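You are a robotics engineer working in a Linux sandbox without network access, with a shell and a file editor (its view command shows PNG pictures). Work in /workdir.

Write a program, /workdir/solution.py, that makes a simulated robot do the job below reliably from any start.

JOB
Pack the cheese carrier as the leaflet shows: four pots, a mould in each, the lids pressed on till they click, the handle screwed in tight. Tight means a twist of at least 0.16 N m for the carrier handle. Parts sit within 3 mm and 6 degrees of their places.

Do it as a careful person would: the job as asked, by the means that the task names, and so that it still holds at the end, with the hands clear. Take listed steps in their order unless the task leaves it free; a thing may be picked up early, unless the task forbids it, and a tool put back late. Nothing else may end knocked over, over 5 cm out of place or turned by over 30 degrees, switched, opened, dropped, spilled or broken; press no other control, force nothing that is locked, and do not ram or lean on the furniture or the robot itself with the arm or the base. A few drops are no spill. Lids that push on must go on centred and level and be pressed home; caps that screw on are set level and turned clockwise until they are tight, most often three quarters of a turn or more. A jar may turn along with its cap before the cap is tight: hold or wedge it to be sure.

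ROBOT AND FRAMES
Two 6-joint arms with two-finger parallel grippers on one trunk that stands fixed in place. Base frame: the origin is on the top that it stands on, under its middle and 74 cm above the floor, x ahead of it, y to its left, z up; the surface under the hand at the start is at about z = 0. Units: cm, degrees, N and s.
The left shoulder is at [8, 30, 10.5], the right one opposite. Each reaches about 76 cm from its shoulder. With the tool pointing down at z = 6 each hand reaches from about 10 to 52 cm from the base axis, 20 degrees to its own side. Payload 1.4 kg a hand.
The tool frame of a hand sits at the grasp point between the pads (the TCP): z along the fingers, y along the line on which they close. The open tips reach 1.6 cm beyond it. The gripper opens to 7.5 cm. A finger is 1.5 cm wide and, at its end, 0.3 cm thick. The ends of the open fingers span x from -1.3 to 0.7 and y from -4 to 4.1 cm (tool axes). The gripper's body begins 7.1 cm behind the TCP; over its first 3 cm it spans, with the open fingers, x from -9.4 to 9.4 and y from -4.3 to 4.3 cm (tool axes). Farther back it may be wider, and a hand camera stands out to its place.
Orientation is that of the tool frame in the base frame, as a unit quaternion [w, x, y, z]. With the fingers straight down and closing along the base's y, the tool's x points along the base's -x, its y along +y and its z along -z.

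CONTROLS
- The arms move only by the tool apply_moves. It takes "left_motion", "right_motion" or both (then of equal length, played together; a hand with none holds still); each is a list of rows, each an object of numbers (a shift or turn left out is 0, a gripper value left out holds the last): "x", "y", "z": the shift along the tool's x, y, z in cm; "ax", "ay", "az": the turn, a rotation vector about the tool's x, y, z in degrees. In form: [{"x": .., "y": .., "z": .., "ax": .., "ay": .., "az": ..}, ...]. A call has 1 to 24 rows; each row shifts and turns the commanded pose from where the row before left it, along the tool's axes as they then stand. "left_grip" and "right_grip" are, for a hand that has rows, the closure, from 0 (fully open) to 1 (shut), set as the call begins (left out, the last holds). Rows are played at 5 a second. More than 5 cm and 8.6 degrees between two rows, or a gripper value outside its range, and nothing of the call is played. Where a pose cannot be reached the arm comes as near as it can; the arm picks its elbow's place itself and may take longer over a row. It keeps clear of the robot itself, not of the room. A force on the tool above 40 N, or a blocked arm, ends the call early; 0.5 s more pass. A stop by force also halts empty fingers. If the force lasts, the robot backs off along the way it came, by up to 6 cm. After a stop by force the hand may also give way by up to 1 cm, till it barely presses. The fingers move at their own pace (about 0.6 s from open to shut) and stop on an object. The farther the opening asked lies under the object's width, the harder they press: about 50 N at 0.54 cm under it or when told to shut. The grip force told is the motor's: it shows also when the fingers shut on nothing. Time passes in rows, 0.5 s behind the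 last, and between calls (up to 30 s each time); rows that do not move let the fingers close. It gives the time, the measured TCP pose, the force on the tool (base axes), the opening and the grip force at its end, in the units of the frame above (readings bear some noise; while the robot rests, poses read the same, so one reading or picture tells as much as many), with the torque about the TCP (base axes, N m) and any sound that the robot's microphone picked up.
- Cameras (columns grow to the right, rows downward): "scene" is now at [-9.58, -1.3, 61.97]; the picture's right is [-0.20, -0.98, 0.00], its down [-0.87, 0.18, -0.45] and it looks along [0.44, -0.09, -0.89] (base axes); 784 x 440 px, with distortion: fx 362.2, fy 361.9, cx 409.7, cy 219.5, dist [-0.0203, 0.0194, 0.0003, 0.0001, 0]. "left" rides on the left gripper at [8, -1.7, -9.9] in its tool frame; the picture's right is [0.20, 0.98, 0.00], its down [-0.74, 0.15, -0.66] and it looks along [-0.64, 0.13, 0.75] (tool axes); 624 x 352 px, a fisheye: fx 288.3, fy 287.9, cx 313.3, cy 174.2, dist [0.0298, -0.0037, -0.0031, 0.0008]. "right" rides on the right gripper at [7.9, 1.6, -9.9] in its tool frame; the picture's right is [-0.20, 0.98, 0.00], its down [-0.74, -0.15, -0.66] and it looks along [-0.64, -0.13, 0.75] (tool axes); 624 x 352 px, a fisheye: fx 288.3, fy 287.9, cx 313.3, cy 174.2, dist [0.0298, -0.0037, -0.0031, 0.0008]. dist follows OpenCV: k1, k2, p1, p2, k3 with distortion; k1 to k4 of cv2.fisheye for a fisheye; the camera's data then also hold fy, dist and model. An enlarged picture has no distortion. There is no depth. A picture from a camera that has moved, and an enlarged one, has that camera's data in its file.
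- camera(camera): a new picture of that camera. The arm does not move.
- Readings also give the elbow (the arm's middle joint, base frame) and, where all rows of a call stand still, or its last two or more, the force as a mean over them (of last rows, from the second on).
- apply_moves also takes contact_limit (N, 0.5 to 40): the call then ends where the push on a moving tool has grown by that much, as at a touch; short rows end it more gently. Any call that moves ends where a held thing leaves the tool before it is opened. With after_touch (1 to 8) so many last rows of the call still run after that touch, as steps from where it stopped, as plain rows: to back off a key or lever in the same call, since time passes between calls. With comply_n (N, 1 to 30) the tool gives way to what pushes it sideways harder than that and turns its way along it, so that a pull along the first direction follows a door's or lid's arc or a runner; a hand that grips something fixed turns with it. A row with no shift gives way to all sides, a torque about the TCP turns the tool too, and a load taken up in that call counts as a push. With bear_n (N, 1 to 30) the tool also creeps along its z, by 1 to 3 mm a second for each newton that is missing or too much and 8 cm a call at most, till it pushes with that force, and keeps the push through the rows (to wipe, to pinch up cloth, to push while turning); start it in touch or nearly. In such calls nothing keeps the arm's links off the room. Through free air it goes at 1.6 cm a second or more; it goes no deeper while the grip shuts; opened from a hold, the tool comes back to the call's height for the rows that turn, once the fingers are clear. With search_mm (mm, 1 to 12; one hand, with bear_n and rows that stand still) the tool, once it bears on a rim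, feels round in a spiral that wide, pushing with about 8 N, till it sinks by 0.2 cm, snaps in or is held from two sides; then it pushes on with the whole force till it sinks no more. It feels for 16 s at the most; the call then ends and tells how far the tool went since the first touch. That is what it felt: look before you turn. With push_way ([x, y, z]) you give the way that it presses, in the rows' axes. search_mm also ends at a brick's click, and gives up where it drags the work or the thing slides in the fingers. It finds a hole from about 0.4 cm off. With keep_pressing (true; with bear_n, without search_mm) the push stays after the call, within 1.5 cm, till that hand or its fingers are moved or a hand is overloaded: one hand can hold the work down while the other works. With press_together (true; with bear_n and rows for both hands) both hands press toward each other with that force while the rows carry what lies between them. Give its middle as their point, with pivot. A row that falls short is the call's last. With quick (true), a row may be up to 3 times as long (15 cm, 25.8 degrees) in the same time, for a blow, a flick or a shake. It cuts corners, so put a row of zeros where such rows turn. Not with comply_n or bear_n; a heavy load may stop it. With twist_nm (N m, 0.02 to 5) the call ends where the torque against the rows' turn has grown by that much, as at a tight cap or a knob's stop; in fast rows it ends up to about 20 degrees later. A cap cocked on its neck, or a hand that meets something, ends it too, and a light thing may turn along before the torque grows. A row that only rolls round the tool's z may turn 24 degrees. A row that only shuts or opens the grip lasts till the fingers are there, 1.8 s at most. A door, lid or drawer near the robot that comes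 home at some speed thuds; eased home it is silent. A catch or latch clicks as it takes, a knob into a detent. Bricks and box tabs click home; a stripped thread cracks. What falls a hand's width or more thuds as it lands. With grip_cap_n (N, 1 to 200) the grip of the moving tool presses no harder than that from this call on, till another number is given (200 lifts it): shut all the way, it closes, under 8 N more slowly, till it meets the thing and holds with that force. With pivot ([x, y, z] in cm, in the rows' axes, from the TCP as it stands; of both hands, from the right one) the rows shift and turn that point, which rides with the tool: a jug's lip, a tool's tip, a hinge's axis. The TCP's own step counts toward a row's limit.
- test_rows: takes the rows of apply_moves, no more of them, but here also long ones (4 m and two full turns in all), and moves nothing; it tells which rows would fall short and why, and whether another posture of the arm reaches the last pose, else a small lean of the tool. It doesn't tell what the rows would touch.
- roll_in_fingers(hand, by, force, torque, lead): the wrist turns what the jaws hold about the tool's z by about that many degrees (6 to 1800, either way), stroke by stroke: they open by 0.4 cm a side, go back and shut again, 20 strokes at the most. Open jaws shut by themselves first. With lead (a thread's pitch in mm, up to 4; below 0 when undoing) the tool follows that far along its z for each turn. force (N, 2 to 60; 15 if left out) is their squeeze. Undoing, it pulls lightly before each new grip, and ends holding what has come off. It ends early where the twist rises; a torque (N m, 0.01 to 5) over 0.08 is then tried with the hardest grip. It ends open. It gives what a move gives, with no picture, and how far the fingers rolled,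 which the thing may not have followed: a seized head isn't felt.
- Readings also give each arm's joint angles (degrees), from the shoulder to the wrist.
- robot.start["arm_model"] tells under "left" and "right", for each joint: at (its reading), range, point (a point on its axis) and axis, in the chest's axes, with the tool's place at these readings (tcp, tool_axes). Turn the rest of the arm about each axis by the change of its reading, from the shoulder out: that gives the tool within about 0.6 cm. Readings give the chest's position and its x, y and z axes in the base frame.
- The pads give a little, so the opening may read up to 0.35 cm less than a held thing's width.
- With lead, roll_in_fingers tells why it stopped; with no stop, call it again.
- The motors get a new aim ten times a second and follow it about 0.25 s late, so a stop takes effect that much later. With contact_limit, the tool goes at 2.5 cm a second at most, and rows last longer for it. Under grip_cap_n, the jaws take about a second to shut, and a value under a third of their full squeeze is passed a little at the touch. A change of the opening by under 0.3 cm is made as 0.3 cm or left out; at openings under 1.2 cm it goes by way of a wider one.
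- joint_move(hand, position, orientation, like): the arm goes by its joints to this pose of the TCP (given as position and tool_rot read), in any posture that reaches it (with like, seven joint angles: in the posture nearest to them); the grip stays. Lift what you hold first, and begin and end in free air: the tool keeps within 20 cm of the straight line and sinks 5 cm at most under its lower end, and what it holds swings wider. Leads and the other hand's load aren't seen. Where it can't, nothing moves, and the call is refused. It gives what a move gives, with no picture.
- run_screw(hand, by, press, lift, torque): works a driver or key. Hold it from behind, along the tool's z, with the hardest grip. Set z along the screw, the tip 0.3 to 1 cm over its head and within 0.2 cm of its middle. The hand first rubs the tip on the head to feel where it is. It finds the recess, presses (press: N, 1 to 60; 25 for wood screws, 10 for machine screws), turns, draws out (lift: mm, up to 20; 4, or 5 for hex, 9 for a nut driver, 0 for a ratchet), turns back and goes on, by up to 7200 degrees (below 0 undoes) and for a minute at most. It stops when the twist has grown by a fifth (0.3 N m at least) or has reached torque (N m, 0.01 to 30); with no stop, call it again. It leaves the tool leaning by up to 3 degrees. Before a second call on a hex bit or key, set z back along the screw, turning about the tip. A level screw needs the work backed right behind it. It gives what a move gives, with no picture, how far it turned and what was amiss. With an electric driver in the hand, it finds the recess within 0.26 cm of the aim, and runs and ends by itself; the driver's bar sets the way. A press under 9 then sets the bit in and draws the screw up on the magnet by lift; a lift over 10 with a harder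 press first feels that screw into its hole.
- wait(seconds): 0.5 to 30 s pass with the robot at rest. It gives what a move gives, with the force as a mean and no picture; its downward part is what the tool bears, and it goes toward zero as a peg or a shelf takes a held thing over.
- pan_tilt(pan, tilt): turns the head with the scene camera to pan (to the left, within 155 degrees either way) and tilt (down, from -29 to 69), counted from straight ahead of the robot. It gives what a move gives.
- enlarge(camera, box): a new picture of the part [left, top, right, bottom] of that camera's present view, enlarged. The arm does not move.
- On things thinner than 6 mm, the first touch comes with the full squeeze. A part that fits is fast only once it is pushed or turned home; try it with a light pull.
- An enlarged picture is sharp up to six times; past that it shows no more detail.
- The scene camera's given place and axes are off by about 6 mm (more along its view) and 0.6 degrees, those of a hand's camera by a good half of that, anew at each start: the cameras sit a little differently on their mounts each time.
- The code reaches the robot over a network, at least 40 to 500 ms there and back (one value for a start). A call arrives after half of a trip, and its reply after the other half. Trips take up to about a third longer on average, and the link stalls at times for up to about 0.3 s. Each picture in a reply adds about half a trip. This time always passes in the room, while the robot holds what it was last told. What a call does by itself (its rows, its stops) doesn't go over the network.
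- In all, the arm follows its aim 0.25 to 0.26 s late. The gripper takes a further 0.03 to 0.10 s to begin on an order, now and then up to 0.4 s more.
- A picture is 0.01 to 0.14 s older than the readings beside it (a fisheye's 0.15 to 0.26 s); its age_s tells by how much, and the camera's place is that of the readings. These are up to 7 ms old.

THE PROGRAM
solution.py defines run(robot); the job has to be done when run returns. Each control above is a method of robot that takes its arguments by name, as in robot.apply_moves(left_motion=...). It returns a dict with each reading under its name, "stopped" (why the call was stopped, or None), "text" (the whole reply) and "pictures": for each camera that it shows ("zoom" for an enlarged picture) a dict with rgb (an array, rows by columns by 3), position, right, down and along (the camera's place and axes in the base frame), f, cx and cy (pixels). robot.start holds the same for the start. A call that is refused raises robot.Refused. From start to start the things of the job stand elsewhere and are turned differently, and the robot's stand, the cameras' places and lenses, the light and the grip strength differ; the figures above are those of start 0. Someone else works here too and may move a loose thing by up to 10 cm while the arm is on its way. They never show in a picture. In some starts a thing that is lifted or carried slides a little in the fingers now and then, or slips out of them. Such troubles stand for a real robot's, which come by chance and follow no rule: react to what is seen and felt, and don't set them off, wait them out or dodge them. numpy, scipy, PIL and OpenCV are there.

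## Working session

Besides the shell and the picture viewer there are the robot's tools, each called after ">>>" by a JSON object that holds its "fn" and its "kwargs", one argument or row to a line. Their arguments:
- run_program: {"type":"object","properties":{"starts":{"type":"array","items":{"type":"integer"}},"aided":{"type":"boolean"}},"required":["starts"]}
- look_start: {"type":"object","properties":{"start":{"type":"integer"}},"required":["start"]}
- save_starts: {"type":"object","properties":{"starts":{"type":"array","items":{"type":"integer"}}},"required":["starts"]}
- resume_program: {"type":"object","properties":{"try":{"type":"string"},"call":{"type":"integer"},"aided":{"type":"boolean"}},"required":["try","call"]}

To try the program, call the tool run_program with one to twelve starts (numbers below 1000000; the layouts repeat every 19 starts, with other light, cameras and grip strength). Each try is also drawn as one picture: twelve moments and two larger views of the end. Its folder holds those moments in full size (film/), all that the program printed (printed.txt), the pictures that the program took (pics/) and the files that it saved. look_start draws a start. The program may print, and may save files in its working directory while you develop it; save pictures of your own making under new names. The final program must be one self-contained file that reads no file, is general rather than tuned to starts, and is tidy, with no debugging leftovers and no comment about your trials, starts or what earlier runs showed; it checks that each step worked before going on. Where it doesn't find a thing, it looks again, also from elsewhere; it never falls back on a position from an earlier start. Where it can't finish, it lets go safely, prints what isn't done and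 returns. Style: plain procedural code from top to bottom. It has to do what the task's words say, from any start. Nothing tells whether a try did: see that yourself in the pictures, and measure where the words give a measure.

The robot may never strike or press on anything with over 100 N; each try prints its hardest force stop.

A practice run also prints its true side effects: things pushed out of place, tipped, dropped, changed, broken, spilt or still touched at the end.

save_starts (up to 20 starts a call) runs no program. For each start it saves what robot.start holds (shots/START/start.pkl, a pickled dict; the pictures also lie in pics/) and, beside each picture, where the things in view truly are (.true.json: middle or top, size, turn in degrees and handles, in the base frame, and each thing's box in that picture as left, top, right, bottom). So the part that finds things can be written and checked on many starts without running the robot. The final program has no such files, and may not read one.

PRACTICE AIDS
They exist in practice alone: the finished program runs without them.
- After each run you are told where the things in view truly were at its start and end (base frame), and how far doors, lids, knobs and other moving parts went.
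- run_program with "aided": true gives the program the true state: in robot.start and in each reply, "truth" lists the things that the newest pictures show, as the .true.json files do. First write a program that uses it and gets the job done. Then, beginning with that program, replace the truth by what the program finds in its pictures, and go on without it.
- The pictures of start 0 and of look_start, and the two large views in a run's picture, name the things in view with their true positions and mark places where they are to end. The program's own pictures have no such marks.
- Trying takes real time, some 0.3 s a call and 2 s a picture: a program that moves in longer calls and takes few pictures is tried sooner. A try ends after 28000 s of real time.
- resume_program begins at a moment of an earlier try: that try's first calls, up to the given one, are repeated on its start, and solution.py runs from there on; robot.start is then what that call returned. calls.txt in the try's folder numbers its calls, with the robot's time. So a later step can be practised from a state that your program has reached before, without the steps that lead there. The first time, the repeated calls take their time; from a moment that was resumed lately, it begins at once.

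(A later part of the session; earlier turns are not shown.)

```bash
cd /workdir/runs; for s in 236 251 258 263; do echo == $s $(grep -oE "w=[0-9]+" 019_start$s/log.txt | tail -1); d=019_start$s; n=$(grep -n "DROP at" $d/log.txt | tail -1 | cut -d: -f1); tail -n +$n $d/log.txt | grep -E "GONE|Trouble|fallen_|inspect|check|RIGHT|sight|PLAN" | head -13 | cut -c1-165; done
```

```text
== 236 w=2977
Trouble: the handle slipped out of the fingers
    v339 check [32.45  4.37  4.54] [-0.   -0.01  1.  ] fit 0.28/121; [32.94  4.71  0.77] [0. 0. 1.] fit 0.73/1010
    v341 fallen_handle [39.97  2.48  5.81] [-0.26  0.68  0.68] fit 0.73/69; [50.46 18.21 12.84] [-0.61  0.3  -0.74] fit 0.64/115; [52.51 26.43  2.98] [-0.79 -0.54  0
    v343 inspect [36.55  3.32  3.27] [-0.18  0.51  0.84] fit 0.32/60
    v343 fallen_handle [32.05  8.96  1.28] [-0.33  0.94  0.03] fit 0.83/68; [49.8  16.01 14.68] [-0.49 -0.25 -0.84] fit 0.36/96; [35.73 13.4   5.56] [0.16 0.37 0.92]
    GONE handle [38.62  6.08  9.39] 47.06
    v345 inspect [32.8   7.58  3.46] [-0.35  0.94  0.06] fit 0.46/33
    v345 fallen_handle [29.98 13.08  5.28] [-0.16  0.26  0.95] fit 0.17/79; [32.54  6.36 14.  ] [-0.63 -0.   -0.78] fit 0.10/78; [25.34  9.85  5.46] [0.19 0.32 0.93]
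    GONE handle [30.3  13.9   1.43] 88.38
    v347 fallen_handle [43.14 10.77  6.14] [0.27 0.96 0.03] fit 0.45/53; [33.88  4.23  6.28] [ 0.68 -0.02  0.74] fit 0.30/98; [42.4   5.16  6.64] [0.77 0.1  0.63] fi
    v349 fallen_handle [31.05 16.09 -0.37] [-0.53 -0.38  0.76] fit 0.59/54; [29.13  3.53  6.11] [-0.38  0.9   0.23] fit 0.44/93; [35.68 16.28 10.92] [ 0.89 -0.02 -0.
    v352 fallen_handle [46.62  6.8   2.34] [ 0.8 -0.   0.6] fit 0.56/98; [43.6  -5.76 14.34] [ 0.48 -0.36 -0.8 ] fit 0.53/89; [24.83  5.14  2.45] [0.5  0.87 0.02] fi
    v355 fallen_handle [39.79  5.62  8.19] [0.74 0.01 0.67] fit 0.53/97; [ 42.66 -10.98  15.04] [ 0.52  0.28 -0.81] fit 0.49/87; [41.53 -5.63  9.22] [ 0.78 -0.45 -0.
== 251 w=6673
Trouble: the mould slipped out of the fingers
    v191 fallen_mould [ 35.87 -12.93   3.23] [0.03 0.05 1.  ] fit 0.80/169; [ 35.27 -21.64   3.85] [0.02 0.04 1.  ] fit 0.78/134; [ 29.73 -23.47   3.69] [ 0.74 -0.67
    v193 fallen_mould [ 36.07 -13.17   3.8 ] [0.01 0.08 1.  ] fit 0.73/162; [44.74 -3.4   1.34] [ 0.05 -0.28  0.96] fit 0.51/141; [ 33.68 -25.9    6.06] [ 0.7  -0.03
    v195 fallen_mould [47.51 -3.54  6.24] [-0.62  0.   -0.79] fit 0.75/72; [ 36.68 -29.37   4.81] [-0.76  0.63 -0.16] fit 0.57/150; [ 29.32 -23.56   4.96] [ 0.78 -0.
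    v198 fallen_mould [ 35.96 -20.56   3.28] [ 0.01 -0.01  1.  ] fit 0.93/165; [ 29.36 -23.08   3.72] [ 0.75 -0.66  0.12] fit 0.94/98; [ 35.48 -11.64   3.91] [ 0.02 
    v201 fallen_mould [ 35.76 -11.4    3.67] [ 0.01 -0.06  1.  ] fit 0.80/103; [  3.91 -73.07   8.8 ] [0.96 0.27 0.  ] fit 0.85/101; [ 27.24 -22.29   5.97] [ 0.84 -0
    v204 fallen_mould [ 35.9  -11.85   3.16] [ 0.02 -0.01  1.  ] fit 0.88/161; [ 35.96 -20.65   3.13] [ 0.01 -0.01  1.  ] fit 0.88/149; [47.16 -0.82  6.39] [-0.04  1
    v207 fallen_mould [ 35.83 -20.47   3.44] [ 0.02 -0.02  1.  ] fit 0.93/156; [ 35.21 -11.46   4.32] [ 0.01 -0.05  1.  ] fit 0.90/119; [ 29.34 -23.07   3.75] [ 0.75
    v211 fallen_mould [ 29.31 -23.07   3.78] [ 0.75 -0.65  0.11] fit 0.95/98; [ 51.16 -54.22   9.22] [-0.56  0.24 -0.79] fit 0.84/72; [ 27.82 -65.03   7.73] [-0.86 -
    v215 inspect [ 29.64 -23.19   3.92] [ 0.75 -0.65  0.1 ] fit 0.90/109
Trouble: the right hand can't get at the mould
    v219 fallen_mould [ 42.95 -30.73   7.84] [-0.61 -0.02 -0.79] fit 0.82/71; [35.89 -4.49  2.76] [ 0.71 -0.36  0.61] fit 0.83/56; [ 39.93 -10.04   7.66] [-0.83 -0.5
    v221 inspect [ 29.71 -23.19   3.89] [ 0.75 -0.65  0.1 ] fit 0.90/107
== 258 w=2429
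Trouble: the handle slipped out of the fingers
    v439 check [32.7  -6.41  3.35] [-0.01  0.05  1.  ] fit 0.29/121; [32.8  -5.77  0.57] [ 0. -0.  1.] fit 0.74/1055
    v441 fallen_handle [51.3   6.24 12.91] [-0.62  0.34 -0.71] fit 0.66/118; [48.42  0.58  6.45] [-0.22 -0.66  0.72] fit 0.56/108; [45.88  4.56  6.33] [ 0.08 -0.81 -
    v443 fallen_handle [46.49  3.79  2.81] [-0.27 -0.96 -0.05] fit 0.56/70; [42.17 -8.16  7.15] [ 0.35  0.48 -0.8 ] fit 0.48/58; [ 46.69 -12.63  -1.85] [-0.26  0.83 
Trouble: the right hand can't get at the handle
    v452 inspect [33.77 -7.71  3.52] [ 0.98  0.14 -0.14] fit 0.87/83
    v452 fallen_handle [44.65 -6.38  4.45] [0.49 0.05 0.87] fit 0.44/118; [32.57 -7.11  2.57] [0.97 0.01 0.24] fit 0.33/64; [38.23  1.15 12.07] [ 0.1  -0.84 -0.54] f
    GONE handle [39.86 -4.7   2.55] 97.93
    v455 fallen_handle [48.56  1.05  6.29] [-0.2  -0.66  0.72] fit 0.57/121; [43.76  6.68  2.18] [ 0.94  0.34 -0.02] fit 0.60/67; [44.71 -8.07  4.17] [0.23 0.37 0.9 
    v457 fallen_handle [45.52  4.36  6.52] [-0.1  -0.84 -0.54] fit 0.61/68; [42.67 -5.8   7.17] [0.8  0.1  0.58] fit 0.44/106; [ 39.26 -13.6   14.16] [ 0.23  0.55 -0
Trouble: the right hand can't get at the handle
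Trouble: the left hand can't get at the handle
    v471 fallen_handle [42.72 -2.71  5.39] [ 0.3  -0.31  0.9 ] fit 0.57/112; [ 50.32 -22.43   1.03] [-0.57  0.45  0.69] fit 0.35/112; [ 51.42 -19.63  14.56] [-0.06  
== 263 w=3127
Trouble: the handle slipped out of the fingers
    v359 check [31.93  3.93  2.37] [-0.01  0.03  1.  ] fit 0.30/102; [31.87  3.97  0.79] [-0. -0.  1.] fit 0.77/765
    v363 inspect [30.32  4.18  4.94] [ 0.13 -0.98 -0.14] fit 0.67/109
    RIGHTING handle right [30.32  4.18  4.94] [ 0.13 -0.98 -0.14] 97.44 20 [ 32.04 -13.84   2.36] [-0.12 -0.99  0.  ] 83.3 [ 0.02  0.2  -0.98]
    v365 sight [30.46  4.39  4.81] [ 0.12 -0.98 -0.17] fit 0.82/110
Trouble: the fingers met something beside the handle
    v372 inspect [30.31  4.48  4.95] [ 0.13 -0.98 -0.18] fit 0.79/110
    RIGHTING handle right [30.31  4.48  4.95] [ 0.13 -0.98 -0.18] 97.55 20 [ 32.04 -13.84   2.36] [-0.12 -0.99  0.  ] 83.3 [ 0.02  0.17 -0.99]
    v374 sight [30.42  4.41  5.01] [ 0.12 -0.97 -0.19] fit 0.80/111
Trouble: the fingers met something beside the handle
    v381 inspect [30.22  4.51  4.96] [ 0.13 -0.97 -0.18] fit 0.80/107
    RIGHTING handle right [30.22  4.51  4.96] [ 0.13 -0.97 -0.18] 97.74 20 [ 32.04 -13.84   2.36] [-0.12 -0.99  0.  ] 83.3 [ 0.02  0.17 -0.99]
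    v383 sight [30.4   4.44  5.02] [ 0.12 -0.97 -0.19] fit 0.81/114
```

```bash
cd /workdir/dev; wc -l core.py arm.py job.py dbg.py; cat build.py
```

```text
  360 core.py
  388 arm.py
  787 job.py
   94 dbg.py
 1629 total
import sys,base64,re,os
os.chdir('/workdir/dev')
parts=[a for a in sys.argv[1:] if a.endswith('.py')] or ['job.py']
res=[a for a in sys.argv[1:] if a.endswith('.pkl')]
wall=[int(a) for a in sys.argv[1:] if a.isdigit()] or [2100]
s=open('core.py').read()+f'WALL = {wall[0]}; DROPS = {os.environ.get("DROPS","{}")}; DROP_SHARE = {os.environ.get("SHARE","(0.2, 1.0)")}  #D\n'+''.join(open(f).read() for f in ['dbg.py','arm.py']+parts)
r='None'
if res: r=repr((int(re.findall(r'state_(\d+)',res[0])[0]),base64.b64encode(open(res[0],'rb').read()).decode()))
s+=f'RESUME = {r}  #D\n'
if 'final' in sys.argv:
    s=''.join(open(f).read() for f in ['core.py','arm.py']+parts)
    s=''.join(l for l in s.splitlines(True) if not l.rstrip().endswith('#D'))
compile(s,'solution.py','exec')
open('/workdir/dev/built.py' if 'test' in sys.argv else '/workdir/solution.py','w').write(s)
```

```bash
cd /workdir/dev; cat job.py | head -520
```

```text
# ---------------------------------------------------------------- searching

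MOST_LOOKS = 30


def seat_of(carrier, name, place):
    """The part as it sits at this place of the carrier."""
    return thing(name, carrier["p"] + carrier["R"] @ (PLACES[place] + (PARTS[name]["seat"] if name in PARTS else 0) * UP))


def top_of(carrier, name, place):
    return seat_of(carrier, name, place)["p"][2] + PARTS[name]["height"]


def on_carrier(item):
    carrier = state["carrier"]
    return np.abs((middle(item) - carrier["p"]) @ carrier["R"])[:2].max() < 9


def find_carrier():
    """Finds the carrier with the head camera, which it also serves to tell that camera's true distance."""
    old = state["carrier"]
    turned = compass(old["R"][:, 0]) if old else 0
    postures = [packed(thing(CARRIER, np.zeros(3), turn([0, 0, turned + a]))) for a in range(-42, 45, 6)]
    for attempt, (y, half) in enumerate(((0, 35), (0, 20), (-25, 20), (25, 20))):
        for hand in SIDE if old or attempt else ():
            park(hand, 30, 16)
        centre = np.array([30.0, y, 0.0])
        view = survey(centre, half + 6)
        found = scan(view, postures, centre, (15, half), (1, 1, 0.3, 1, 1, 5), tries=5, step=0.5)
        dbg_show("carrier", view, found[:1])  #D
        if found and found[0]["fit"] > 0.55:
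            carrier = refine(view, found[0], slack=(2, 2, 2, 1, 1, 2))
            sight = carrier["p"] - view["position"]
            state["head offset"] += float(np.clip(carrier["p"][2] / -unit(sight)[2], -3.5, 3.5))
            dbg("head offset", state["head offset"], carrier["fit"])  #D
            place = view["position"] - sight * view["position"][2] / sight[2]
            state["carrier"] = thing(CARRIER, place, turn([0, 0, compass(carrier["R"][:, 0])]))
            state["left"]["carrier"] = state["right"]["carrier"] = state["carrier"]
            state["carrier lost"] = False
            return
    raise Trouble("the carrier is not to be seen")


def postures_of(name, fallen):
    """The ways in which a part usually stands or lies, or those in which it may come to rest after a fall."""
    if not fallen:
        ways = [(0, 0)] + [(90, heading) for heading in range(0, 360, 10) if name == "handle"]
        return [resting(name, tilt, heading, 0.4 * UP) for tilt, heading in ways]
    steps = ((0, 360), (22, 60), (45, 36), (67, 24), (88, 15), (115, 30), (143, 30), (180, 360))
    return [resting(name, tilt, heading, height * UP) for height in (0.6, 5.0)
            for tilt, step in steps for heading in range(0, 360, step)]


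def credible(view, carrier, item):
    """Whether a fit is good enough for a loose part, and lies where and how one can lie."""
    name, is_usual = item["name"], tilt_of(item) < 10 or item["name"] == "handle"
    least_fit = 0.56 if name == "handle" else 0.6 if is_usual or worth(item) > 28 else 0.67
    least_worth = 15 if name != "mould" or is_usual else 25 if perforated(view, item) else 44
    is_clear = item["fit"] > least_fit and worth(item) > least_worth
    is_at_hand = middle(item)[0] < ROOM_AHEAD + 7 * (item["fit"] > 0.72 and worth(item) > (30 if is_usual else 48))
    is_flat = min(abs(tilt_of(item) - tilt) for tilt in PARTS[name]["rests"]) < 20 or worth(item) > 35
    is_resting = -1 < lowest(item) < 11 if on_carrier(item) else is_flat and -2 < lowest(item) < 3
    is_packed = (tilt_of(item) < 12 or worth(item) < 35) and any(
        kind == name and in_line(view, item, seat_of(carrier, name, place)) for kind, place in state["placed"])
    is_sunk = any(np.linalg.norm((middle(item) - seat_of(carrier, kind, place)["p"])[:2]) < 2.6
                  and middle(item)[2] < top_of(carrier, kind, place) - 1.9 * ((name, kind) == ("mould", "pot"))
                  for kind, place in state["placed"])
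    is_phantom = sum(apart(item, other) < 2 for other in state["phantoms"]) > 1
    return is_clear and is_at_hand and is_resting and not (is_packed or is_sunk or is_phantom)


def forget(item):
    """Takes the part off the list of loose things."""
    state["loose"] = [other for other in state["loose"] if apart(other, item) > 3.5]


def doubt(item):
    """Forgets a fit that has not held, so that the part is looked for again."""
    forget(item)
    state["phantoms"].append(item)
    state["searched"] = False


def note(view, carrier, seen):
    """Enters the credible ones of these fits in the list of loose things, unless the picture gave better ones there."""
    noted = view.setdefault("noted", [])
    fresh = [item for item in seen if shown(view, item, [packed(carrier)]) and credible(view, carrier, item)
             and not any(other["name"] == item["name"] and in_line(view, item, other) and worth(other) > worth(item)
                         for other in noted)]
    for item in fresh:
        forget(item)
    state["loose"] += fresh
    noted += fresh
    return fresh


def comb(view, carrier, name, centre, half, fallen=False):
    """Scans a picture for loose parts of this kind, and notes them."""
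    near = view["position"][2] < 45
    slack = (2, 2, 2, 15, 15, 15) if fallen else (1, 1, 1, 4, 4, 8) if near else (1, 1, 0.3, 2, 2, 8)
    seen = scan(view, postures_of(name, fallen), centre, half, slack, [packed(carrier)], 40 if fallen else 14)
    dbg_show(("fallen_" if fallen else "loose_") + name, view, seen[:6])  #D
    return note(view, carrier, seen)


def viewpoints(hand, drop):
    """Takes pictures in turn: of the spot of a drop, by the head camera past the arm, and by the hand's all round.

    Gives each with the carrier as that camera sees it, and the middle and half size of the area it covers."""
    def from_hand(outward, distance):
        engage(hand)
        park(hand, outward, distance)
        place, axes = pose(hand)
        return look(hand, WIDEST), state[hand]["carrier"], (place - 6 * axes[:, 0]) * [1, 1, 0], (20, 20)

    if drop is not None:
        yield from_hand(SIDE[hand] * bearing(hand, drop), np.clip(range_of(hand, drop) - 9, 16, 40))
        carrier = state[hand]["carrier"]
        for heading in lanes(hand) if np.linalg.norm((drop - carrier["p"])[:2]) < 15 else ():
            yield look_over(engage(hand), carrier["p"], 17.0, heading), carrier, carrier["p"] * [1, 1, 0], (15, 15)
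    for outward, beside in ((40, 22), (-30, 22), (40, -15), (90, 22), (-60, 22)):
        centre = np.array([27.0, state["carrier"]["p"][1] + beside * SIDE[hand], 0.0])
        engage(hand)
        park(hand, outward)
        yield survey(centre, 36), state["carrier"], centre, (25, 35)
    for distance, outward in ((30, 30), (30, -10), (30, -50), (16, -50), (16, 0), (16, 50), (16, 100), (30, 70)):
        yield from_hand(outward, distance)


def hand_for(item):
    """The part's own hand, or the other one where only that may get at it."""
    own = PARTS[item["name"]]["hand"]
    other = next(hand for hand in SIDE if hand != own)
    beyond = item.get("awkward") or range_of(own, middle(item)) > REACH
    return other if beyond and range_of(other, middle(item)) < REACH else own


def search(name):
    """Gives a loose part of this kind that a close look confirms. After a drop it first accounts for all of them."""
    hand, drop = PARTS[name]["hand"], state["fallen"].get(name)
    pictures = viewpoints(hand, drop)
    for _ in range(MOST_LOOKS):
        enough = missing(name) <= 0 or (state["searched"] and loose(name))
        picture = None if enough else next(pictures, None)
        if picture:
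            view, carrier, centre, half = picture
            for kind in PARTS:
                if PARTS[kind]["hand"] == hand and missing(kind) > 0:
                    comb(view, carrier, kind, centre, half)
            if drop is not None and missing(name) > 0:
                comb(view, carrier, name, centre, half, fallen=True)
            state["searched"] = drop is None
        elif loose(name):
            state["searched"] = True
            item = min(loose(name), key=lambda item: (tilt_of(item) < 35, apart(item, state["carrier"])))
            found = inspect(engage(hand_for(item)), item)
            if found:
                return found
        else:
            break
    state["fallen"].setdefault(name, state["carrier"]["p"])
    raise Trouble(f"no {name} is to be seen")


def straighten(hand, view, item):
    """Uses a part that stands upright on the table to correct the hand's tilt."""
    limit = 4 if state[hand]["levelled"] else 9
    return level(hand, view, item) if tilt_of(item) < limit and not on_carrier(item) else item


def lanes(hand):
    """The two headings along which the hand's camera looks between the pots."""
    carrier = state[hand]["carrier"]
    outward = bearing(hand, carrier["p"])
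    return outward + (compass(carrier["R"][:, 0]) - outward) % 90 - np.array([0, 90])


def look_over(hand, target, height, heading=None):
    """A wide picture by the open hand, held at this height nearly over the target, along the heading if it can."""
    outward, distance = bearing(hand, target), range_of(hand, target) - 2.5
    spot = np.append(arm_foot(hand), height) + turn([0, 0, outward]) @ [max(distance, 16), 0, 0]
    ways = [(spot, leaning(outward, lean)) for lean in np.arange(np.clip(3 * (distance - 16), -25, 0), 56, 5)]
    if heading is not None:
        spot = np.append(target[:2], height) - turn([0, 0, heading]) @ [height - 9.5, CAMERA[hand][1], 0]
        ways = [(spot, leaning(heading, lean)) for lean in (0, 5, -5, 10, -10, 15, 20, 25, 30, 35)] + ways
    travel(hand, *next((way for way in ways if joint_room(hand, *way) > 8), ways[-1]), OPEN)
    return look(hand, WIDE)


def inspect(hand, item):
    """Looks at a loose part and its neighbours with the hand's camera; gives the part if it is still there."""
    name, carrier, centre = item["name"], state[hand]["carrier"], middle(item) * [1, 1, 0]
    height = max(2 * middle(item)[2] - lowest(item) + 3.5, 12.0 if on_carrier(item) else 7.5)
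    lane = min(lanes(hand), key=lambda heading: abs(wrapped(2 * (heading - compass(item["R"][:, 2])))))
    view = look_over(hand, centre, height, lane if name == "handle" and on_carrier(item) else None)
    if on_carrier(item):
        carrier = sight_carrier(hand, view, [item], 2.0)
    state["loose"] = [other for other in state["loose"] if other is not item]
    fresh = comb(view, carrier, name, centre, (15, 15))
    if all(apart(item, other) > 4 for other in fresh):
        found = locate(view, item, [packed(carrier)], 2.5, (1.5, 1.5, 1.5, 12, 12, 12))
        dbg_show("inspect", view, [found])  #D
        fresh += note(view, carrier, [found])
    if all(apart(item, other) > 4 for other in fresh) and (tilt_of(item) > 10 or name in state["fallen"]):
        fresh += comb(view, carrier, name, centre, (10, 10), fallen=True)
    found = min(fresh, key=lambda other: apart(item, other), default=None)
    if found and apart(item, found) <= 4:
        return straighten(hand, view, found)
    dbg("GONE", name, middle(item), tilt_of(item))  #D
    state["phantoms"].append(item)
    state["searched"] = False
    return None


def sight_carrier(hand, view, others, spread):
    """Finds the carrier in the hand's picture and corrects the hand's tilt by it."""
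    slack = (1, 1, 1, 3, 3, 4)
    carrier = locate(view, packed(state[hand]["carrier"]), others, spread, slack)
    for spin, reach, enough in ((2.5, 0.8, 0.72), (-2.5, 0.8, 0.72), (0, 3.0, 0.5), (5, 1.5, 0.5), (-5, 1.5, 0.5)):
        if carrier["fit"] < enough:
            turned = dict(carrier, R=turn([0, 0, spin]) @ carrier["R"])
            carrier = best_fit(carrier, locate(view, turned, others, reach, slack, tries=3))
    if carrier["fit"] < 0.46:
        dbg_show("nocarrier", view, [carrier])  #D
        state["carrier lost"] = True
        raise Trouble("the carrier is no longer where it was seen")
    state[hand]["carrier"] = level(hand, view, carrier)
    return state[hand]["carrier"]


def engage(hand):
    """Makes this the hand at work. A new one first looks where the carrier stands by that arm's own readings."""
    if state["at work"] not in (hand, None):
        withdraw(state["at work"])
    state["at work"] = hand
    if state[hand]["carrier"] is state["carrier"]:
        top = max([top_of(state["carrier"], name, place) for name, place in state["placed"]], default=4.0)
        view = look_over(hand, state["carrier"]["p"], top + 7)
        for spread in (3.5, 0.6):
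            sight_carrier(hand, view, [], spread)
        dbg_show("visit", view, [state[hand]["carrier"]])  #D
    return hand


def sight_held(hand, view):
    """Finds how the held part sits in the fingers, also where it has slid or swung in them."""
    place, axes = pose(hand)
    held = at_tool(state[hand]["held"], place, axes)
    found = locate(view, held, spread=0.7, slack=(1, 1, 1, 6, 6, 6))
    for swing in (0, 12, -12, 25, -25, 40, -40):
        if found["fit"] < 0.7:
            spin = turn(swing * axes[:, 1])
            swung = dict(held, p=place + spin @ (held["p"] - place), R=spin @ held["R"])
            found = best_fit(found, locate(view, swung, spread=1.6, slack=(1, 1, 1, 8, 8, 8)))
    if found["fit"] < 0.45:
        dbg_show("noheld", view, [found])  #D
        raise Trouble(f"the {held['name']} in the fingers is not to be made out")
    state[hand]["held"] = in_hand(hand, found)
    return found


# ---------------------------------------------------------------- taking up and putting down

def grip_of(item):
    """Where the part is gripped as it now stands or lies: height on the part, depth on the pad, width."""
    return PARTS[item["name"]]["standing" if tilt_of(item) < 35 else "foot" if item.get("by_foot") else "lying"]


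def grasp_pose(item, heading, lean, above=0.0):
    """The tool pose for gripping the part, or that far short of it on the way there."""
    height, depth, _ = grip_of(item)
    axis = item["R"][:, 2]
    top = axis if tilt_of(item) < 35 else UP
    axes = between(UP, top) @ leaning(heading, lean)
    return item["p"] + height * axis + above * top - depth * axes[:, 2], axes


def holding(held, target, axes, above=0.0):
    """The tool pose, nearest to the given axes, that holds the part as the target stands."""
    axes = between(axes @ held["R"][:, 2], target["R"][:, 2]) @ axes
    return target["p"] + above * UP - axes @ held["p"], axes


def reaches(hand, place, axes, above, room=6):
    """Whether the arm gets to this pose and to one above it, clear of the robot and with room for the camera."""
    failed = any(np.linalg.norm((place - spot)[:2]) < 2.5 and Rotation.from_matrix(tool.T @ axes).magnitude() < 0.25
                 for spot, tool in state[hand]["out of reach"])
    return (not failed and range_of(hand, place + axes @ WRIST) > 13.5
            and clearance(hand, place, axes, 6.0, own_body()) > 2.2
            and clearance(hand, place, axes, None, obstacles(hand)) > 0.7
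            and joint_room(hand, place, axes) > room and joint_room(hand, place + above * UP, axes) > room / 2)


def choose_heading(hand, item, lean, above, posts):
    """The heading for gripping a standing part that leaves most room, or None where the arm can't do it."""
    options = []
    for roll in (0, 15, -15, 30, -30, 45, -45, 60, -60, 75, -75, 90, -90):
        heading = bearing(hand, item["p"]) + roll
        gap = clearance(hand, *grasp_pose(item, heading, lean), grip_of(item)[2] + 1.5, posts)
        options.append((min(gap, 1.4) - abs(roll) / 120, gap, heading))
    return next((heading for _, gap, heading in sorted(options, reverse=True)
                 if gap > -0.5 and reaches(hand, *grasp_pose(item, heading, lean), above)), None)


def plan_carry(hand, item, place):
    """The least lean, and the two headings, with which the hand both takes the part and sets it in its place."""
    name = item["name"]
    seat, posts = seat_of(state[hand]["carrier"], name, place), obstacles(hand, item)
    if on_carrier(item):
        posts = posts[np.linalg.norm(posts[:, :2] - item["p"][:2], axis=1) > 1.5]
    for lean in (15, 20, 10, 25, 5, 30, 0, 35, -10, 40, -20, 45, 50):
        if name != "handle":
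            onto = choose_heading(hand, seat, lean, PARTS[name]["depth"] + 2.5, own_body())
        else:
            onto = viewing_heading(hand, seat, lean) if len(stroke_headings(hand, seat, lean)) > 20 else None
        heading = None if onto is None else choose_heading(hand, item, lean, 5.0, posts)
        if heading is not None:
            return lean, heading, onto
    return None


def take(hand, item, heading, lean):
    """Comes down on the part after a last look at it, and grips it."""
    name, (height, depth, width) = item["name"], grip_of(item)
    standing, opening = tilt_of(item) < 35, min(width + 1.6, OPEN)
    clear = (PARTS[name]["height"] - height if standing else width / 2) + 1.7 - depth
    travel(hand, *grasp_pose(item, heading, lean, clear + 0.7), opening)
    view, around = look(hand), [packed(state[hand]["carrier"])]
    found = locate(view, item, around, 1.3)
    dbg_show("sight", view, [found])  #D
    in_colour = item.get("by_foot") or tinted(view, found, around)[0] > 0.35
    if found["fit"] < 0.52 or not in_colour or grip_of(found) != grip_of(item):
        raise Trouble(f"the {name} is no longer where it was seen")
    found = straighten(hand, view, found)
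    if not standing and tilt_of(found) < 170:
        heading += wrapped(2 * (compass(found["R"][:, 2]) - heading)) / 2
    grasp = grasp_pose(found, heading, lean)
    blocked = move(hand, grasp_pose(found, heading, lean, clear), grasp, pace=1.0, contact_limit=12)
    if not blocked:
        settle(hand, *grasp, within=0.13, tries=2)
    held = in_hand(hand, found)
    dbg("grasp error", pose(hand)[0] - grasp[0], held["p"])  #D
    if pose(hand)[0][2] - grasp[0][2] > 0.7:
        raise Trouble(f"the fingers met something beside the {name}")
    set_jaws(hand, 0, SQUEEZE)
    if not -0.6 < reading(hand, "grip_width") - width < 0.4:
        raise Trouble(f"the fingers did not close on the {name}")
    state[hand]["held"] = held
    forget(found)
    if tilt_of(found) < 3 and found["p"][2] < 1.8 and not on_carrier(found):
        state[hand]["spots"].append(found["p"])


def release(hand):
    """Opens the fingers just clear of the part and draws them back from it."""
    state[hand]["held"] = None
    set_jaws(hand, min(float(reading(hand, "grip_width")) + 1.7, OPEN))
    place, axes = pose(hand)
    move(hand, within_reach(hand, place + 2.2 * UP - 1.5 * axes[:, 2], axes), pace=1.5, rest=1)


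def slant(held, lean):
    """The held part's tilt toward the tool's heading when the tool leans so."""
    axis = leaning(0, lean) @ held["R"][:, 2]
    return np.degrees(np.arctan2(axis[0], axis[2]))


def find_rest(hand, held, tilt, posts, suits=None):
    """A free spot where the hand can put the held part down with this tilt: gives the part there and the tool's axes."""
    lean = wrapped(slant(held, 0) - tilt)
    spots = state[hand]["spots"] if hand == PARTS[held["name"]]["hand"] else []
    spots = sorted(spots, key=lambda spot: abs(range_of(hand, spot) - 28 - lean / 8))
    spots += [state[hand]["carrier"]["p"] * [1, 0, 1] + [-15, beside, 0] for beside in (0, -7, 7)]
    for roll in (0, 30, -30, 60, -60, 90, -90) if -31 < lean < 76 else ():
        for spot in spots:
            heading = bearing(hand, spot) + roll
            target = resting(held["name"], tilt, heading, spot)
            place, axes = holding(held, target, leaning(heading, lean))
            if (clearance(hand, place, axes, 6.0, posts, held) > 0.8
                    and clearance(hand, place, axes, 6.0, with_floor(posts, spot[2])) > 0.2
                    and reaches(hand, place, axes, 4.0) and (not suits or suits(target))):
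                return target, axes
    return None


def put_down(hand, target, axes):
    """Lowers the held part till it touches, and lets go."""
    dbg_arm("r" + target["name"])  #D
    travel(hand, *holding(state[hand]["held"], target, axes, 3.2))
    view = look(hand, WIDE)
    try:
        held = sight_held(hand, view)
        dbg_show("held", view, [held])  #D
    except Trouble as trouble:
        print(trouble)
    place, axes = holding(state[hand]["held"], target, pose(hand)[1])
    move(hand, (place + 1.5 * UP, axes))
    load = bearing_force(hand)
    for depth in (0.6, 0.6, 1.2, 1.8, 2.4):
        move(hand, (place - depth * UP, axes), pace=0.5, contact_limit=7)
        if pose(hand)[0][2] < place[2] + 1.3 and bearing_force(hand) > load + 2.0:
            break
    dbg("put down error", pose(hand)[0] - place)  #D
    release(hand)
    name, tilt = target["name"], tilt_of(target)
    spot = np.append(middle(target)[:2], lowest(target))
    state["loose"].append(resting(name, 0, 0, spot) if tilt <= PARTS[name]["steady"] + 1 else target)


def lying_grasps(hand, item, posts, leans=(-25, -20, -30, -15, 0, 10, -10, 20, 30, 40), room=6):
    """The headings and leans with which the hand can grip a lying part across its axis."""
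    toward = compass(item["R"][:, 2]) if tilt_of(item) < 170 else bearing(hand, item["p"]) + 60
    posts = with_floor(posts, min(lowest(item), 1.0))
    for lean in leans:
        for heading in (toward, toward + 180):
            place, axes = grasp_pose(item, heading, lean)
            if (clearance(hand, place, axes, grip_of(item)[2] + 1.2, posts) > 0
                    and clearance(hand, place, axes, None, posts) > 2.2 and reaches(hand, place, axes, 4.0, room)):
                yield heading, lean


def plan_righting(hand, item):
    """How to grip a part and where to put it so that it stands within its hand's reach, or at least lies better."""
    name, tilt, posts = item["name"], tilt_of(item), obstacles(hand, item)
    if tilt < 35:
        grasps = [(choose_heading(hand, item, lean, 5.0, posts), lean) for lean in (15, 5, 25, 35)]
        grasps = [grasp for grasp in grasps if grasp[0] is not None]
    else:
        grasps = list(lying_grasps(hand, item, posts))

    def well_laid(room):
        return lambda target: any(abs(wrapped(heading - compass(target["R"][:, 2]))) < 1
                                  for heading, _ in lying_grasps(PARTS[name]["hand"], target, posts, (-25,), room))

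    aims = [(aim, None) for aim in (0, 10, 20, 27, 45, 70) if aim <= PARTS[name]["steady"]]
    aims += [(aim, None) for aim in (90, 105, 120) if tilt > aim + 35]
    aims += [(143 if name == "lid" else 90, well_laid(room)) for room in (16, 6) if tilt >= 35]
    if tilt >= 35 and (hand != PARTS[name]["hand"] or item.get("by_foot") or on_carrier(item)):
        aims.append((143 if name == "lid" else 90, None))
    for aim, suits in aims:
        for heading, lean in sorted(grasps, key=lambda grasp: abs(grasp[1] - 5)) if aim >= tilt - 35 else grasps:
            place, axes = grasp_pose(item, heading, lean)
            held = dict(item, p=(item["p"] - place) @ axes, R=axes.T @ item["R"])
            side = np.sign(slant(held, lean)) if tilt < 170 else 1
            rest = find_rest(hand, held, side * aim, posts, suits)
            if rest:
                return heading, lean, rest
    return None


def hand_on(hand, item):
    """Leaves a part that this hand can't deal with to the other one; failing that, to a new search."""
    awkward = dict(item, awkward=True, by_foot=False)
    if hand_for(awkward) == hand:
        doubt(item)
    else:
        forget(item)
        state["loose"].append(awkward)
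    raise Trouble(f"the {hand} hand can't get at the {item['name']}")


# ---------------------------------------------------------------- packing

TIGHT = 0.16  # N m
MOST_STROKES = 24
SPARE_TRIES = 14


def sight_seat(hand, place, spread):
    """Finds the held part and what it goes onto in one picture; gives the part as it is to sit."""
    view = look(hand)
    held = sight_held(hand, view)
    name = held["name"]
    carrier = sight_carrier(hand, view, [held], spread)
    held, seat = at_tool(state[hand]["held"], *pose(hand)), seat_of(carrier, name, place)
    dbg_show("seat", view, [dict(held, fit=state[hand]["held"]["fit"]), carrier])  #D
    below = seat_of(carrier, PARTS[name]["onto"], place)
    around = dict(carrier, parts=[part for part in carrier["parts"] if np.any(part[1][:2] != PLACES[place, :2])])
    found = locate(view, below, [held, around], 0.25, (0.15, 0.15, 0.05, 0.3, 0.3, 0.3), tries=2)
    dbg("below off", found["p"] - below["p"], found["fit"])  #D
    dbg_truth(view, held, found if found["fit"] > 0.55 else below, place)  #D
    return thing(name, seat["p"] + (found["p"] - below["p"] if found["fit"] > 0.55 else 0))


def line_up(hand, place, seat, nudge):
    """Brings the held part over the mouth of its seat, nudged along the line of sight; gives the seat so aimed at."""
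    depth = PARTS[seat["name"]]["depth"]
    for _ in range(3):
        hover = holding(state[hand]["held"], seat, pose(hand)[1], depth + 0.8)
        home = holding(state[hand]["held"], seat, hover[1])
        if joint_room(hand, *hover) < -4 or clearance(hand, *home, None, with_floor(obstacles(hand), 1.4)) < 0.3:
            raise Trouble(f"the {seat['name']} has turned too far in the fingers")
        move(hand, hover, pace=1.5)
        settle(hand, *hover, within=0.2, tries=1)
        seat = sight_seat(hand, place, 0.6)
        held = at_tool(state[hand]["held"], *pose(hand))
        dbg("hover error", held["p"] - seat["p"] - (depth + 0.8) * UP, held["R"][:2, 2] * 57.3)  #D
        if np.linalg.norm((held["p"] - seat["p"])[:2]) < 0.35 and tilt_of(held) < 3:
            break
    seat = dict(seat, p=seat["p"] + turn([0, 0, heading_of(pose(hand)[1])]) @ [nudge, 0, 0])
    mouth = holding(state[hand]["held"], seat, pose(hand)[1], depth + 0.3)
    move(hand, mouth)
    settle(hand, *mouth, within=0.08)
    dbg("mouth error", pose(hand)[0] - mouth[0])  #D
    return seat


def clicked():
    return "snap" in state["heard"] or "click" in state["heard"]


def press_lid(hand, over):
    """Presses the lid ever harder till it clicks; tells whether it did."""
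    for force in (7, 14, 20, 26, 32):
        press(hand, force, over)
        dbg("press error", force, pose(hand)[0] - over)  #D
        if clicked():
```

```bash
cd /workdir/dev; sed -n 520,787p job.py
```

```text
        if clicked():
            break
    press(hand, 0)
    return clicked()


def insert(hand, place, heading, lean):
    """Carries the held part to the carrier and lowers it into its seat, lining it up anew where it catches."""
    name = state[hand]["held"]["name"]
    seat, depth = seat_of(state[hand]["carrier"], name, place), PARTS[name]["depth"]
    dbg_arm(name)  #D
    travel(hand, *holding(state[hand]["held"], seat, leaning(heading, lean), depth + 2.0))
    seat = sight_seat(hand, place, 2.0)
    for nudge in (0, -1, 1, 0, -1.6, 1.6):
        seat = line_up(hand, place, seat, nudge * PARTS[name]["play"])
        if name == "handle": dbg_save("over stud")  #D
        state["heard"] = ""
        goal, axes = holding(state[hand]["held"], seat, pose(hand)[1], {"mould": 0.6, "handle": 0.4}.get(name, -0.1))
        move(hand, (goal, axes), pace=0.6, contact_limit=10)
        dbg("seat error", pose(hand)[0] - goal)  #D
        if name == "lid":
            home = press_lid(hand, goal)
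        else:
            home = pose(hand)[0][2] - goal[2] < 0.9 and (name != "handle" or start_thread(hand, lean))
        if home:
            return release(hand)
        rise(hand, max(goal[2] + depth + 1.0 - pose(hand)[0][2], 0.5))
    raise Trouble(f"the {name} does not go into its place")


def review(hand, name, place, felt):
    """Looks whether the part sits in its place; one that lies near it instead is noted as loose.

    A part that was felt to go home counts as packed unless the picture plainly shows otherwise."""
    view = look(hand)
    carrier = sight_carrier(hand, view, [seat_of(state[hand]["carrier"], name, place)], 0.9)
    seat = seat_of(carrier, name, place)
    found = locate(view, seat, [packed(carrier)], 0.9)
    dbg_show("check", view, [found, carrier])  #D
    dbg("CHECK", name, found["p"] - seat["p"], found["R"][:2, 2] * 57.3)  #D
    in_place = np.linalg.norm(found["p"] - seat["p"]) < 0.45 and tilt_of(found) < 6
    if (felt and (in_place or found["fit"] < 0.7)) or (name in ("pot", "mould") and in_place and found["fit"] > 0.55):
        state["placed"].append((name, place))
        return True
    if found["fit"] < 0.7 or not note(view, carrier, [found]):
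        state["fallen"][name] = seat["p"]
        state["searched"] = False
    return False


def stroke_headings(hand, seat, lean):
    """The headings, five degrees apart and clockwise, through which the hand can turn the seated handle."""
    centre = bearing(hand, seat["p"])
    return [centre + roll for roll in range(60, -61, -5) if joint_room(hand, *grasp_pose(seat, centre + roll, lean)) > 7]


def viewing_heading(hand, seat, lean):
    """Of the first headings of a stroke, the one from which the camera best sees the boss between the pots."""
    def askew(heading):
        place, axes = grasp_pose(seat, heading, lean)
        return abs(wrapped(4 * (compass(place + axes @ CAMERA[hand] - seat["p"]) - compass(state[hand]["carrier"]["R"][:, 0]))))

    return min(stroke_headings(hand, seat, lean)[:-12], key=askew)


def twist(hand, centre, angle, **options):
    """Turns the tool clockwise about the upright through the centre; tells whether a limit stopped that."""
    place, axes = pose(hand)
    spins = [turn([0, 0, -part]) for part in np.linspace(0, angle, int(abs(angle) / 8) + 2)[1:]]
    return move(hand, *[(centre + spin @ (place - centre), spin @ axes) for spin in spins], swing=8.5, **options)


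def sight_handle(hand):
    """Finds the handle on the carrier's stud; gives it, and its offset from where it is to sit."""
    view = look(hand)
    seat = seat_of(state[hand]["carrier"], "handle", MIDDLE)
    carrier = sight_carrier(hand, view, [seat], 0.9)
    seat = seat_of(carrier, "handle", MIDDLE)
    found = locate(view, dict(seat, p=seat["p"] + 0.3 * UP), [packed(carrier)], 0.9)
    dbg_show("handle", view, [found, carrier])  #D
    dbg("HANDLE", found["p"] - seat["p"], found["R"][:2, 2] * 57.3, found["fit"], "carrier", carrier["p"], compass(carrier["R"][:, 0]))  #D
    return found, found["p"] - seat["p"]


def on_stud(handle, offset):
    return handle["fit"] > 0.5 and np.linalg.norm(offset[:2]) < 0.35 and offset[2] < 0.72 and tilt_of(handle) < 8


def knob_of(handle):
    return handle["p"] + PARTS["handle"]["standing"][0] * handle["R"][:, 2]


def start_thread(hand, lean):
    """Gives the held handle its first stroke if it stands on the stud; tells whether it does."""
    press(hand, 5)
    handle, offset = sight_handle(hand)
    if on_stud(handle, offset):
        last = stroke_headings(hand, handle, lean)[-1]
        state["threaded"], state[hand]["held"] = True, None
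        twist(hand, knob_of(handle), wrapped(heading_of(pose(hand)[1]) - last), twist_nm=0.15)
    press(hand, 0)
    return state["threaded"]


def tighten(hand, knob, idle):
    """Turns on in small steps, holding the carrier down, till the twist is safely over TIGHT; tells whether it came."""
    set_jaws(hand, 0)
    press(hand, 14)
    twists = [0.0]
    while len(twists) < 16 and min(twists[-2:]) < TIGHT + 0.11:
        twist(hand, knob, 2.0, rest=2)
        twists.append(reading(hand, "torque")[2] - idle)
    dbg("TIGHTEN", np.array(twists), idle)  #D
    press(hand, 0)
    return sorted(twists)[-2] > TIGHT + 0.06


def screw_in(hand):
    """Turns the handle that stands on the stud, stroke by stroke, till it is tight."""
    seat = seat_of(state[hand]["carrier"], "handle", MIDDLE)
    lean = max(range(15, 45, 5), key=lambda lean: len(stroke_headings(hand, seat, lean)) - lean / 5.1)
    headings, opening = stroke_headings(hand, seat, lean), grip_of(seat)[2] + 1.9
    if len(headings) < 8:
        raise Trouble("the handle is out of reach")
    travel(hand, *grasp_pose(seat, headings[0], lean, 3.6), opening)
    idle, snug = [], False
    for stroke in range(MOST_STROKES):
        handle, offset = sight_handle(hand)
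        if not on_stud(handle, offset):
            state.update(threaded=False, searched=False)
            state["fallen"]["handle"] = seat["p"]
            raise Trouble("the handle is not on the stud")
        knob = knob_of(handle)
        upright = thing("handle", knob - knob_of(thing("handle", np.zeros(3))))
        if stroke == 0:
            move(hand, grasp_pose(upright, headings[0], lean, 3.0), grasp_pose(upright, headings[0], lean), pace=1.0)
        settle(hand, *grasp_pose(upright, headings[0], lean), within=0.25, tries=2)
        if snug and tighten(hand, knob, np.median(idle) if idle else 0.05):
            release(hand)
            if offset[2] > 0.28:
                raise Trouble("the handle binds before it is home")
            return
        set_jaws(hand, 0, SQUEEZE)
        press(hand, 6)
        snug = twist(hand, knob, wrapped(heading_of(pose(hand)[1]) - headings[-1]), twist_nm=0.15)
        dbg("STROKE", stroke, snug, reading(hand, "torque"))  #D
        if not snug:
            idle.append(reading(hand, "torque")[2])
            snug = idle[-1] > np.median(idle) + 0.12
        press(hand, 0, opening=opening)
        turned = heading_of(pose(hand)[1])
        back = turned + np.linspace(0, wrapped(headings[0] - turned), int(abs(wrapped(headings[0] - turned)) / 8) + 2)
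        move(hand, *[grasp_pose(upright, heading, lean) for heading in back[1:]], swing=8.5, rest=1)
    raise Trouble("the handle does not come tight")


def recover(hand):
    """Frees the hand after a trouble: what it still holds is put down, and the fingers are drawn clear."""
    if state[hand]["wound"].any():
        press(hand, 0)
    held = state[hand]["held"]
    if held:
        posts = obstacles(hand)
        side = np.sign(slant(held, 20))
        rest = next(filter(None, (find_rest(hand, held, side * tilt, posts) for tilt in (0, 20, 90, 143))), None)
        if not rest:
            raise Trouble(f"there is no room to put the {held['name']} down")
        put_down(hand, *rest)
    elif pose(hand)[0][2] < 15:
        release(hand)
    name, state["dropped"] = state["dropped"], None
    if name and np.linalg.norm((pose(hand)[0] - seat_of(state[hand]["carrier"], name, state["aim"])["p"])[:2]) < 5:
        review(hand, name, state["aim"], False)


def free_places(name):
    """The places that still lack this part, the farthest from its arm first."""
    places = [MIDDLE] if name == "handle" else range(4)
    return sorted((place for place in places if (name, place) not in state["placed"]),
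                  key=lambda place: -range_of(PARTS[name]["hand"], seat_of(state["carrier"], name, place)["p"]))


def advance(name):
    """One step toward packing the next part of this kind: finds it, and either rights it or puts it in."""
    if state["carrier lost"]:
        find_carrier()
    if state["threaded"]:
        hand = engage(PARTS[name]["hand"])
        screw_in(hand)
        return review(hand, name, MIDDLE, True)
    item, hand = search(name), state["at work"]
    if tilt_of(item) >= 35 or hand != PARTS[name]["hand"]:
        plan = plan_righting(hand, item)
        if not plan and name == "handle":
            item = dict(item, by_foot=True)
            plan = plan_righting(hand, item)
        heading, lean, rest = plan or hand_on(hand, item)
        dbg("RIGHTING", name, hand, item["p"], item["R"][:, 2], heading, lean, rest[0]["p"], rest[0]["R"][:, 2], heading_of(rest[1]), rest[1][:, 2])  #D
        take(hand, item, heading, lean)
        return put_down(hand, *rest)
    places = free_places(name)
    gaps = [apart(item, seat_of(state[hand]["carrier"], name, place)) for place in places]
    place = state["aim"] = places[np.argmin(gaps)] if min(gaps) < 3 else places[0]
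    if name != "lid" and min(gaps) < (0.8 if name == "handle" else 0.45) and tilt_of(item) < 6:
        forget(item)
        return state.update(threaded=True) if name == "handle" else state["placed"].append((name, place))
    lean, heading, onto = plan_carry(hand, item, place) or hand_on(hand, item)
    dbg("PLAN", name, place, item["p"], lean, heading, onto)  #D
    take(hand, item, heading, lean)
    insert(hand, place, onto, lean)
    if name != "handle" and not review(hand, name, place, name == "lid"):
        raise Trouble(f"the {name} does not sit right")


def lacking(name):
    return PARTS[name]["count"] - [kind for kind, _ in state["placed"]].count(name)


def pack(name):
    """Packs all parts of one kind; tells whether that worked. Gives up where one trouble comes again and again."""
    state["searched"], troubles = False, []
    for _ in range(PARTS[name]["count"] + SPARE_TRIES):
        try:
            if troubles and state["at work"]:
                recover(state["at work"])
            if lacking(name):
                advance(name)
            troubles = []
            dbg_save(name)  #D
        except Trouble as trouble:
            print("Trouble:", trouble)
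            troubles.append(str(trouble))
            dbg_save("trouble")  #D
        if not lacking(name) or (troubles and troubles.count(troubles[-1]) > 3):
            break
    return not lacking(name)


def withdraw(hand):
    """Puts down what the hand may still hold and takes it clear of the work."""
    for _ in range(3):
        try:
            if state[hand]["held"] or gripping(hand):
                recover(hand)
            return park(hand, 20)
        except Trouble as trouble:
            print("Trouble:", trouble)


def run(robot):
    start = robot.start
    state.update(robot=robot, reading=start, model=start["arm_model"], chest=np.array(start["chest position"]),
                 head=start["pictures"]["scene"], carrier=None, placed=[], loose=[], phantoms=[], fallen={},
                 heard="", dropped=None, searched=False, threaded=False, aim=0)
    state.update({"head offset": 0.0, "carrier lost": True, "at work": None})
    for hand in SIDE:
        state[hand] = {"skew": np.zeros(3), "levelled": False, "mounts": [], "held": None, "carrier": None,
                       "spots": [], "wound": np.zeros(6), "out of reach": []}
    dbg_load()  #D
    for name in PARTS:
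        if not lacking(name): continue  #D
        if not pack(name):
            break
    if state["at work"]:
        withdraw(state["at work"])
    undone = [f"{lacking(name)} {name}" for name in PARTS if lacking(name)]
    print("Not done: " + ", ".join(undone) if undone else "The carrier is packed.")
    dbg_flush()  #D
```

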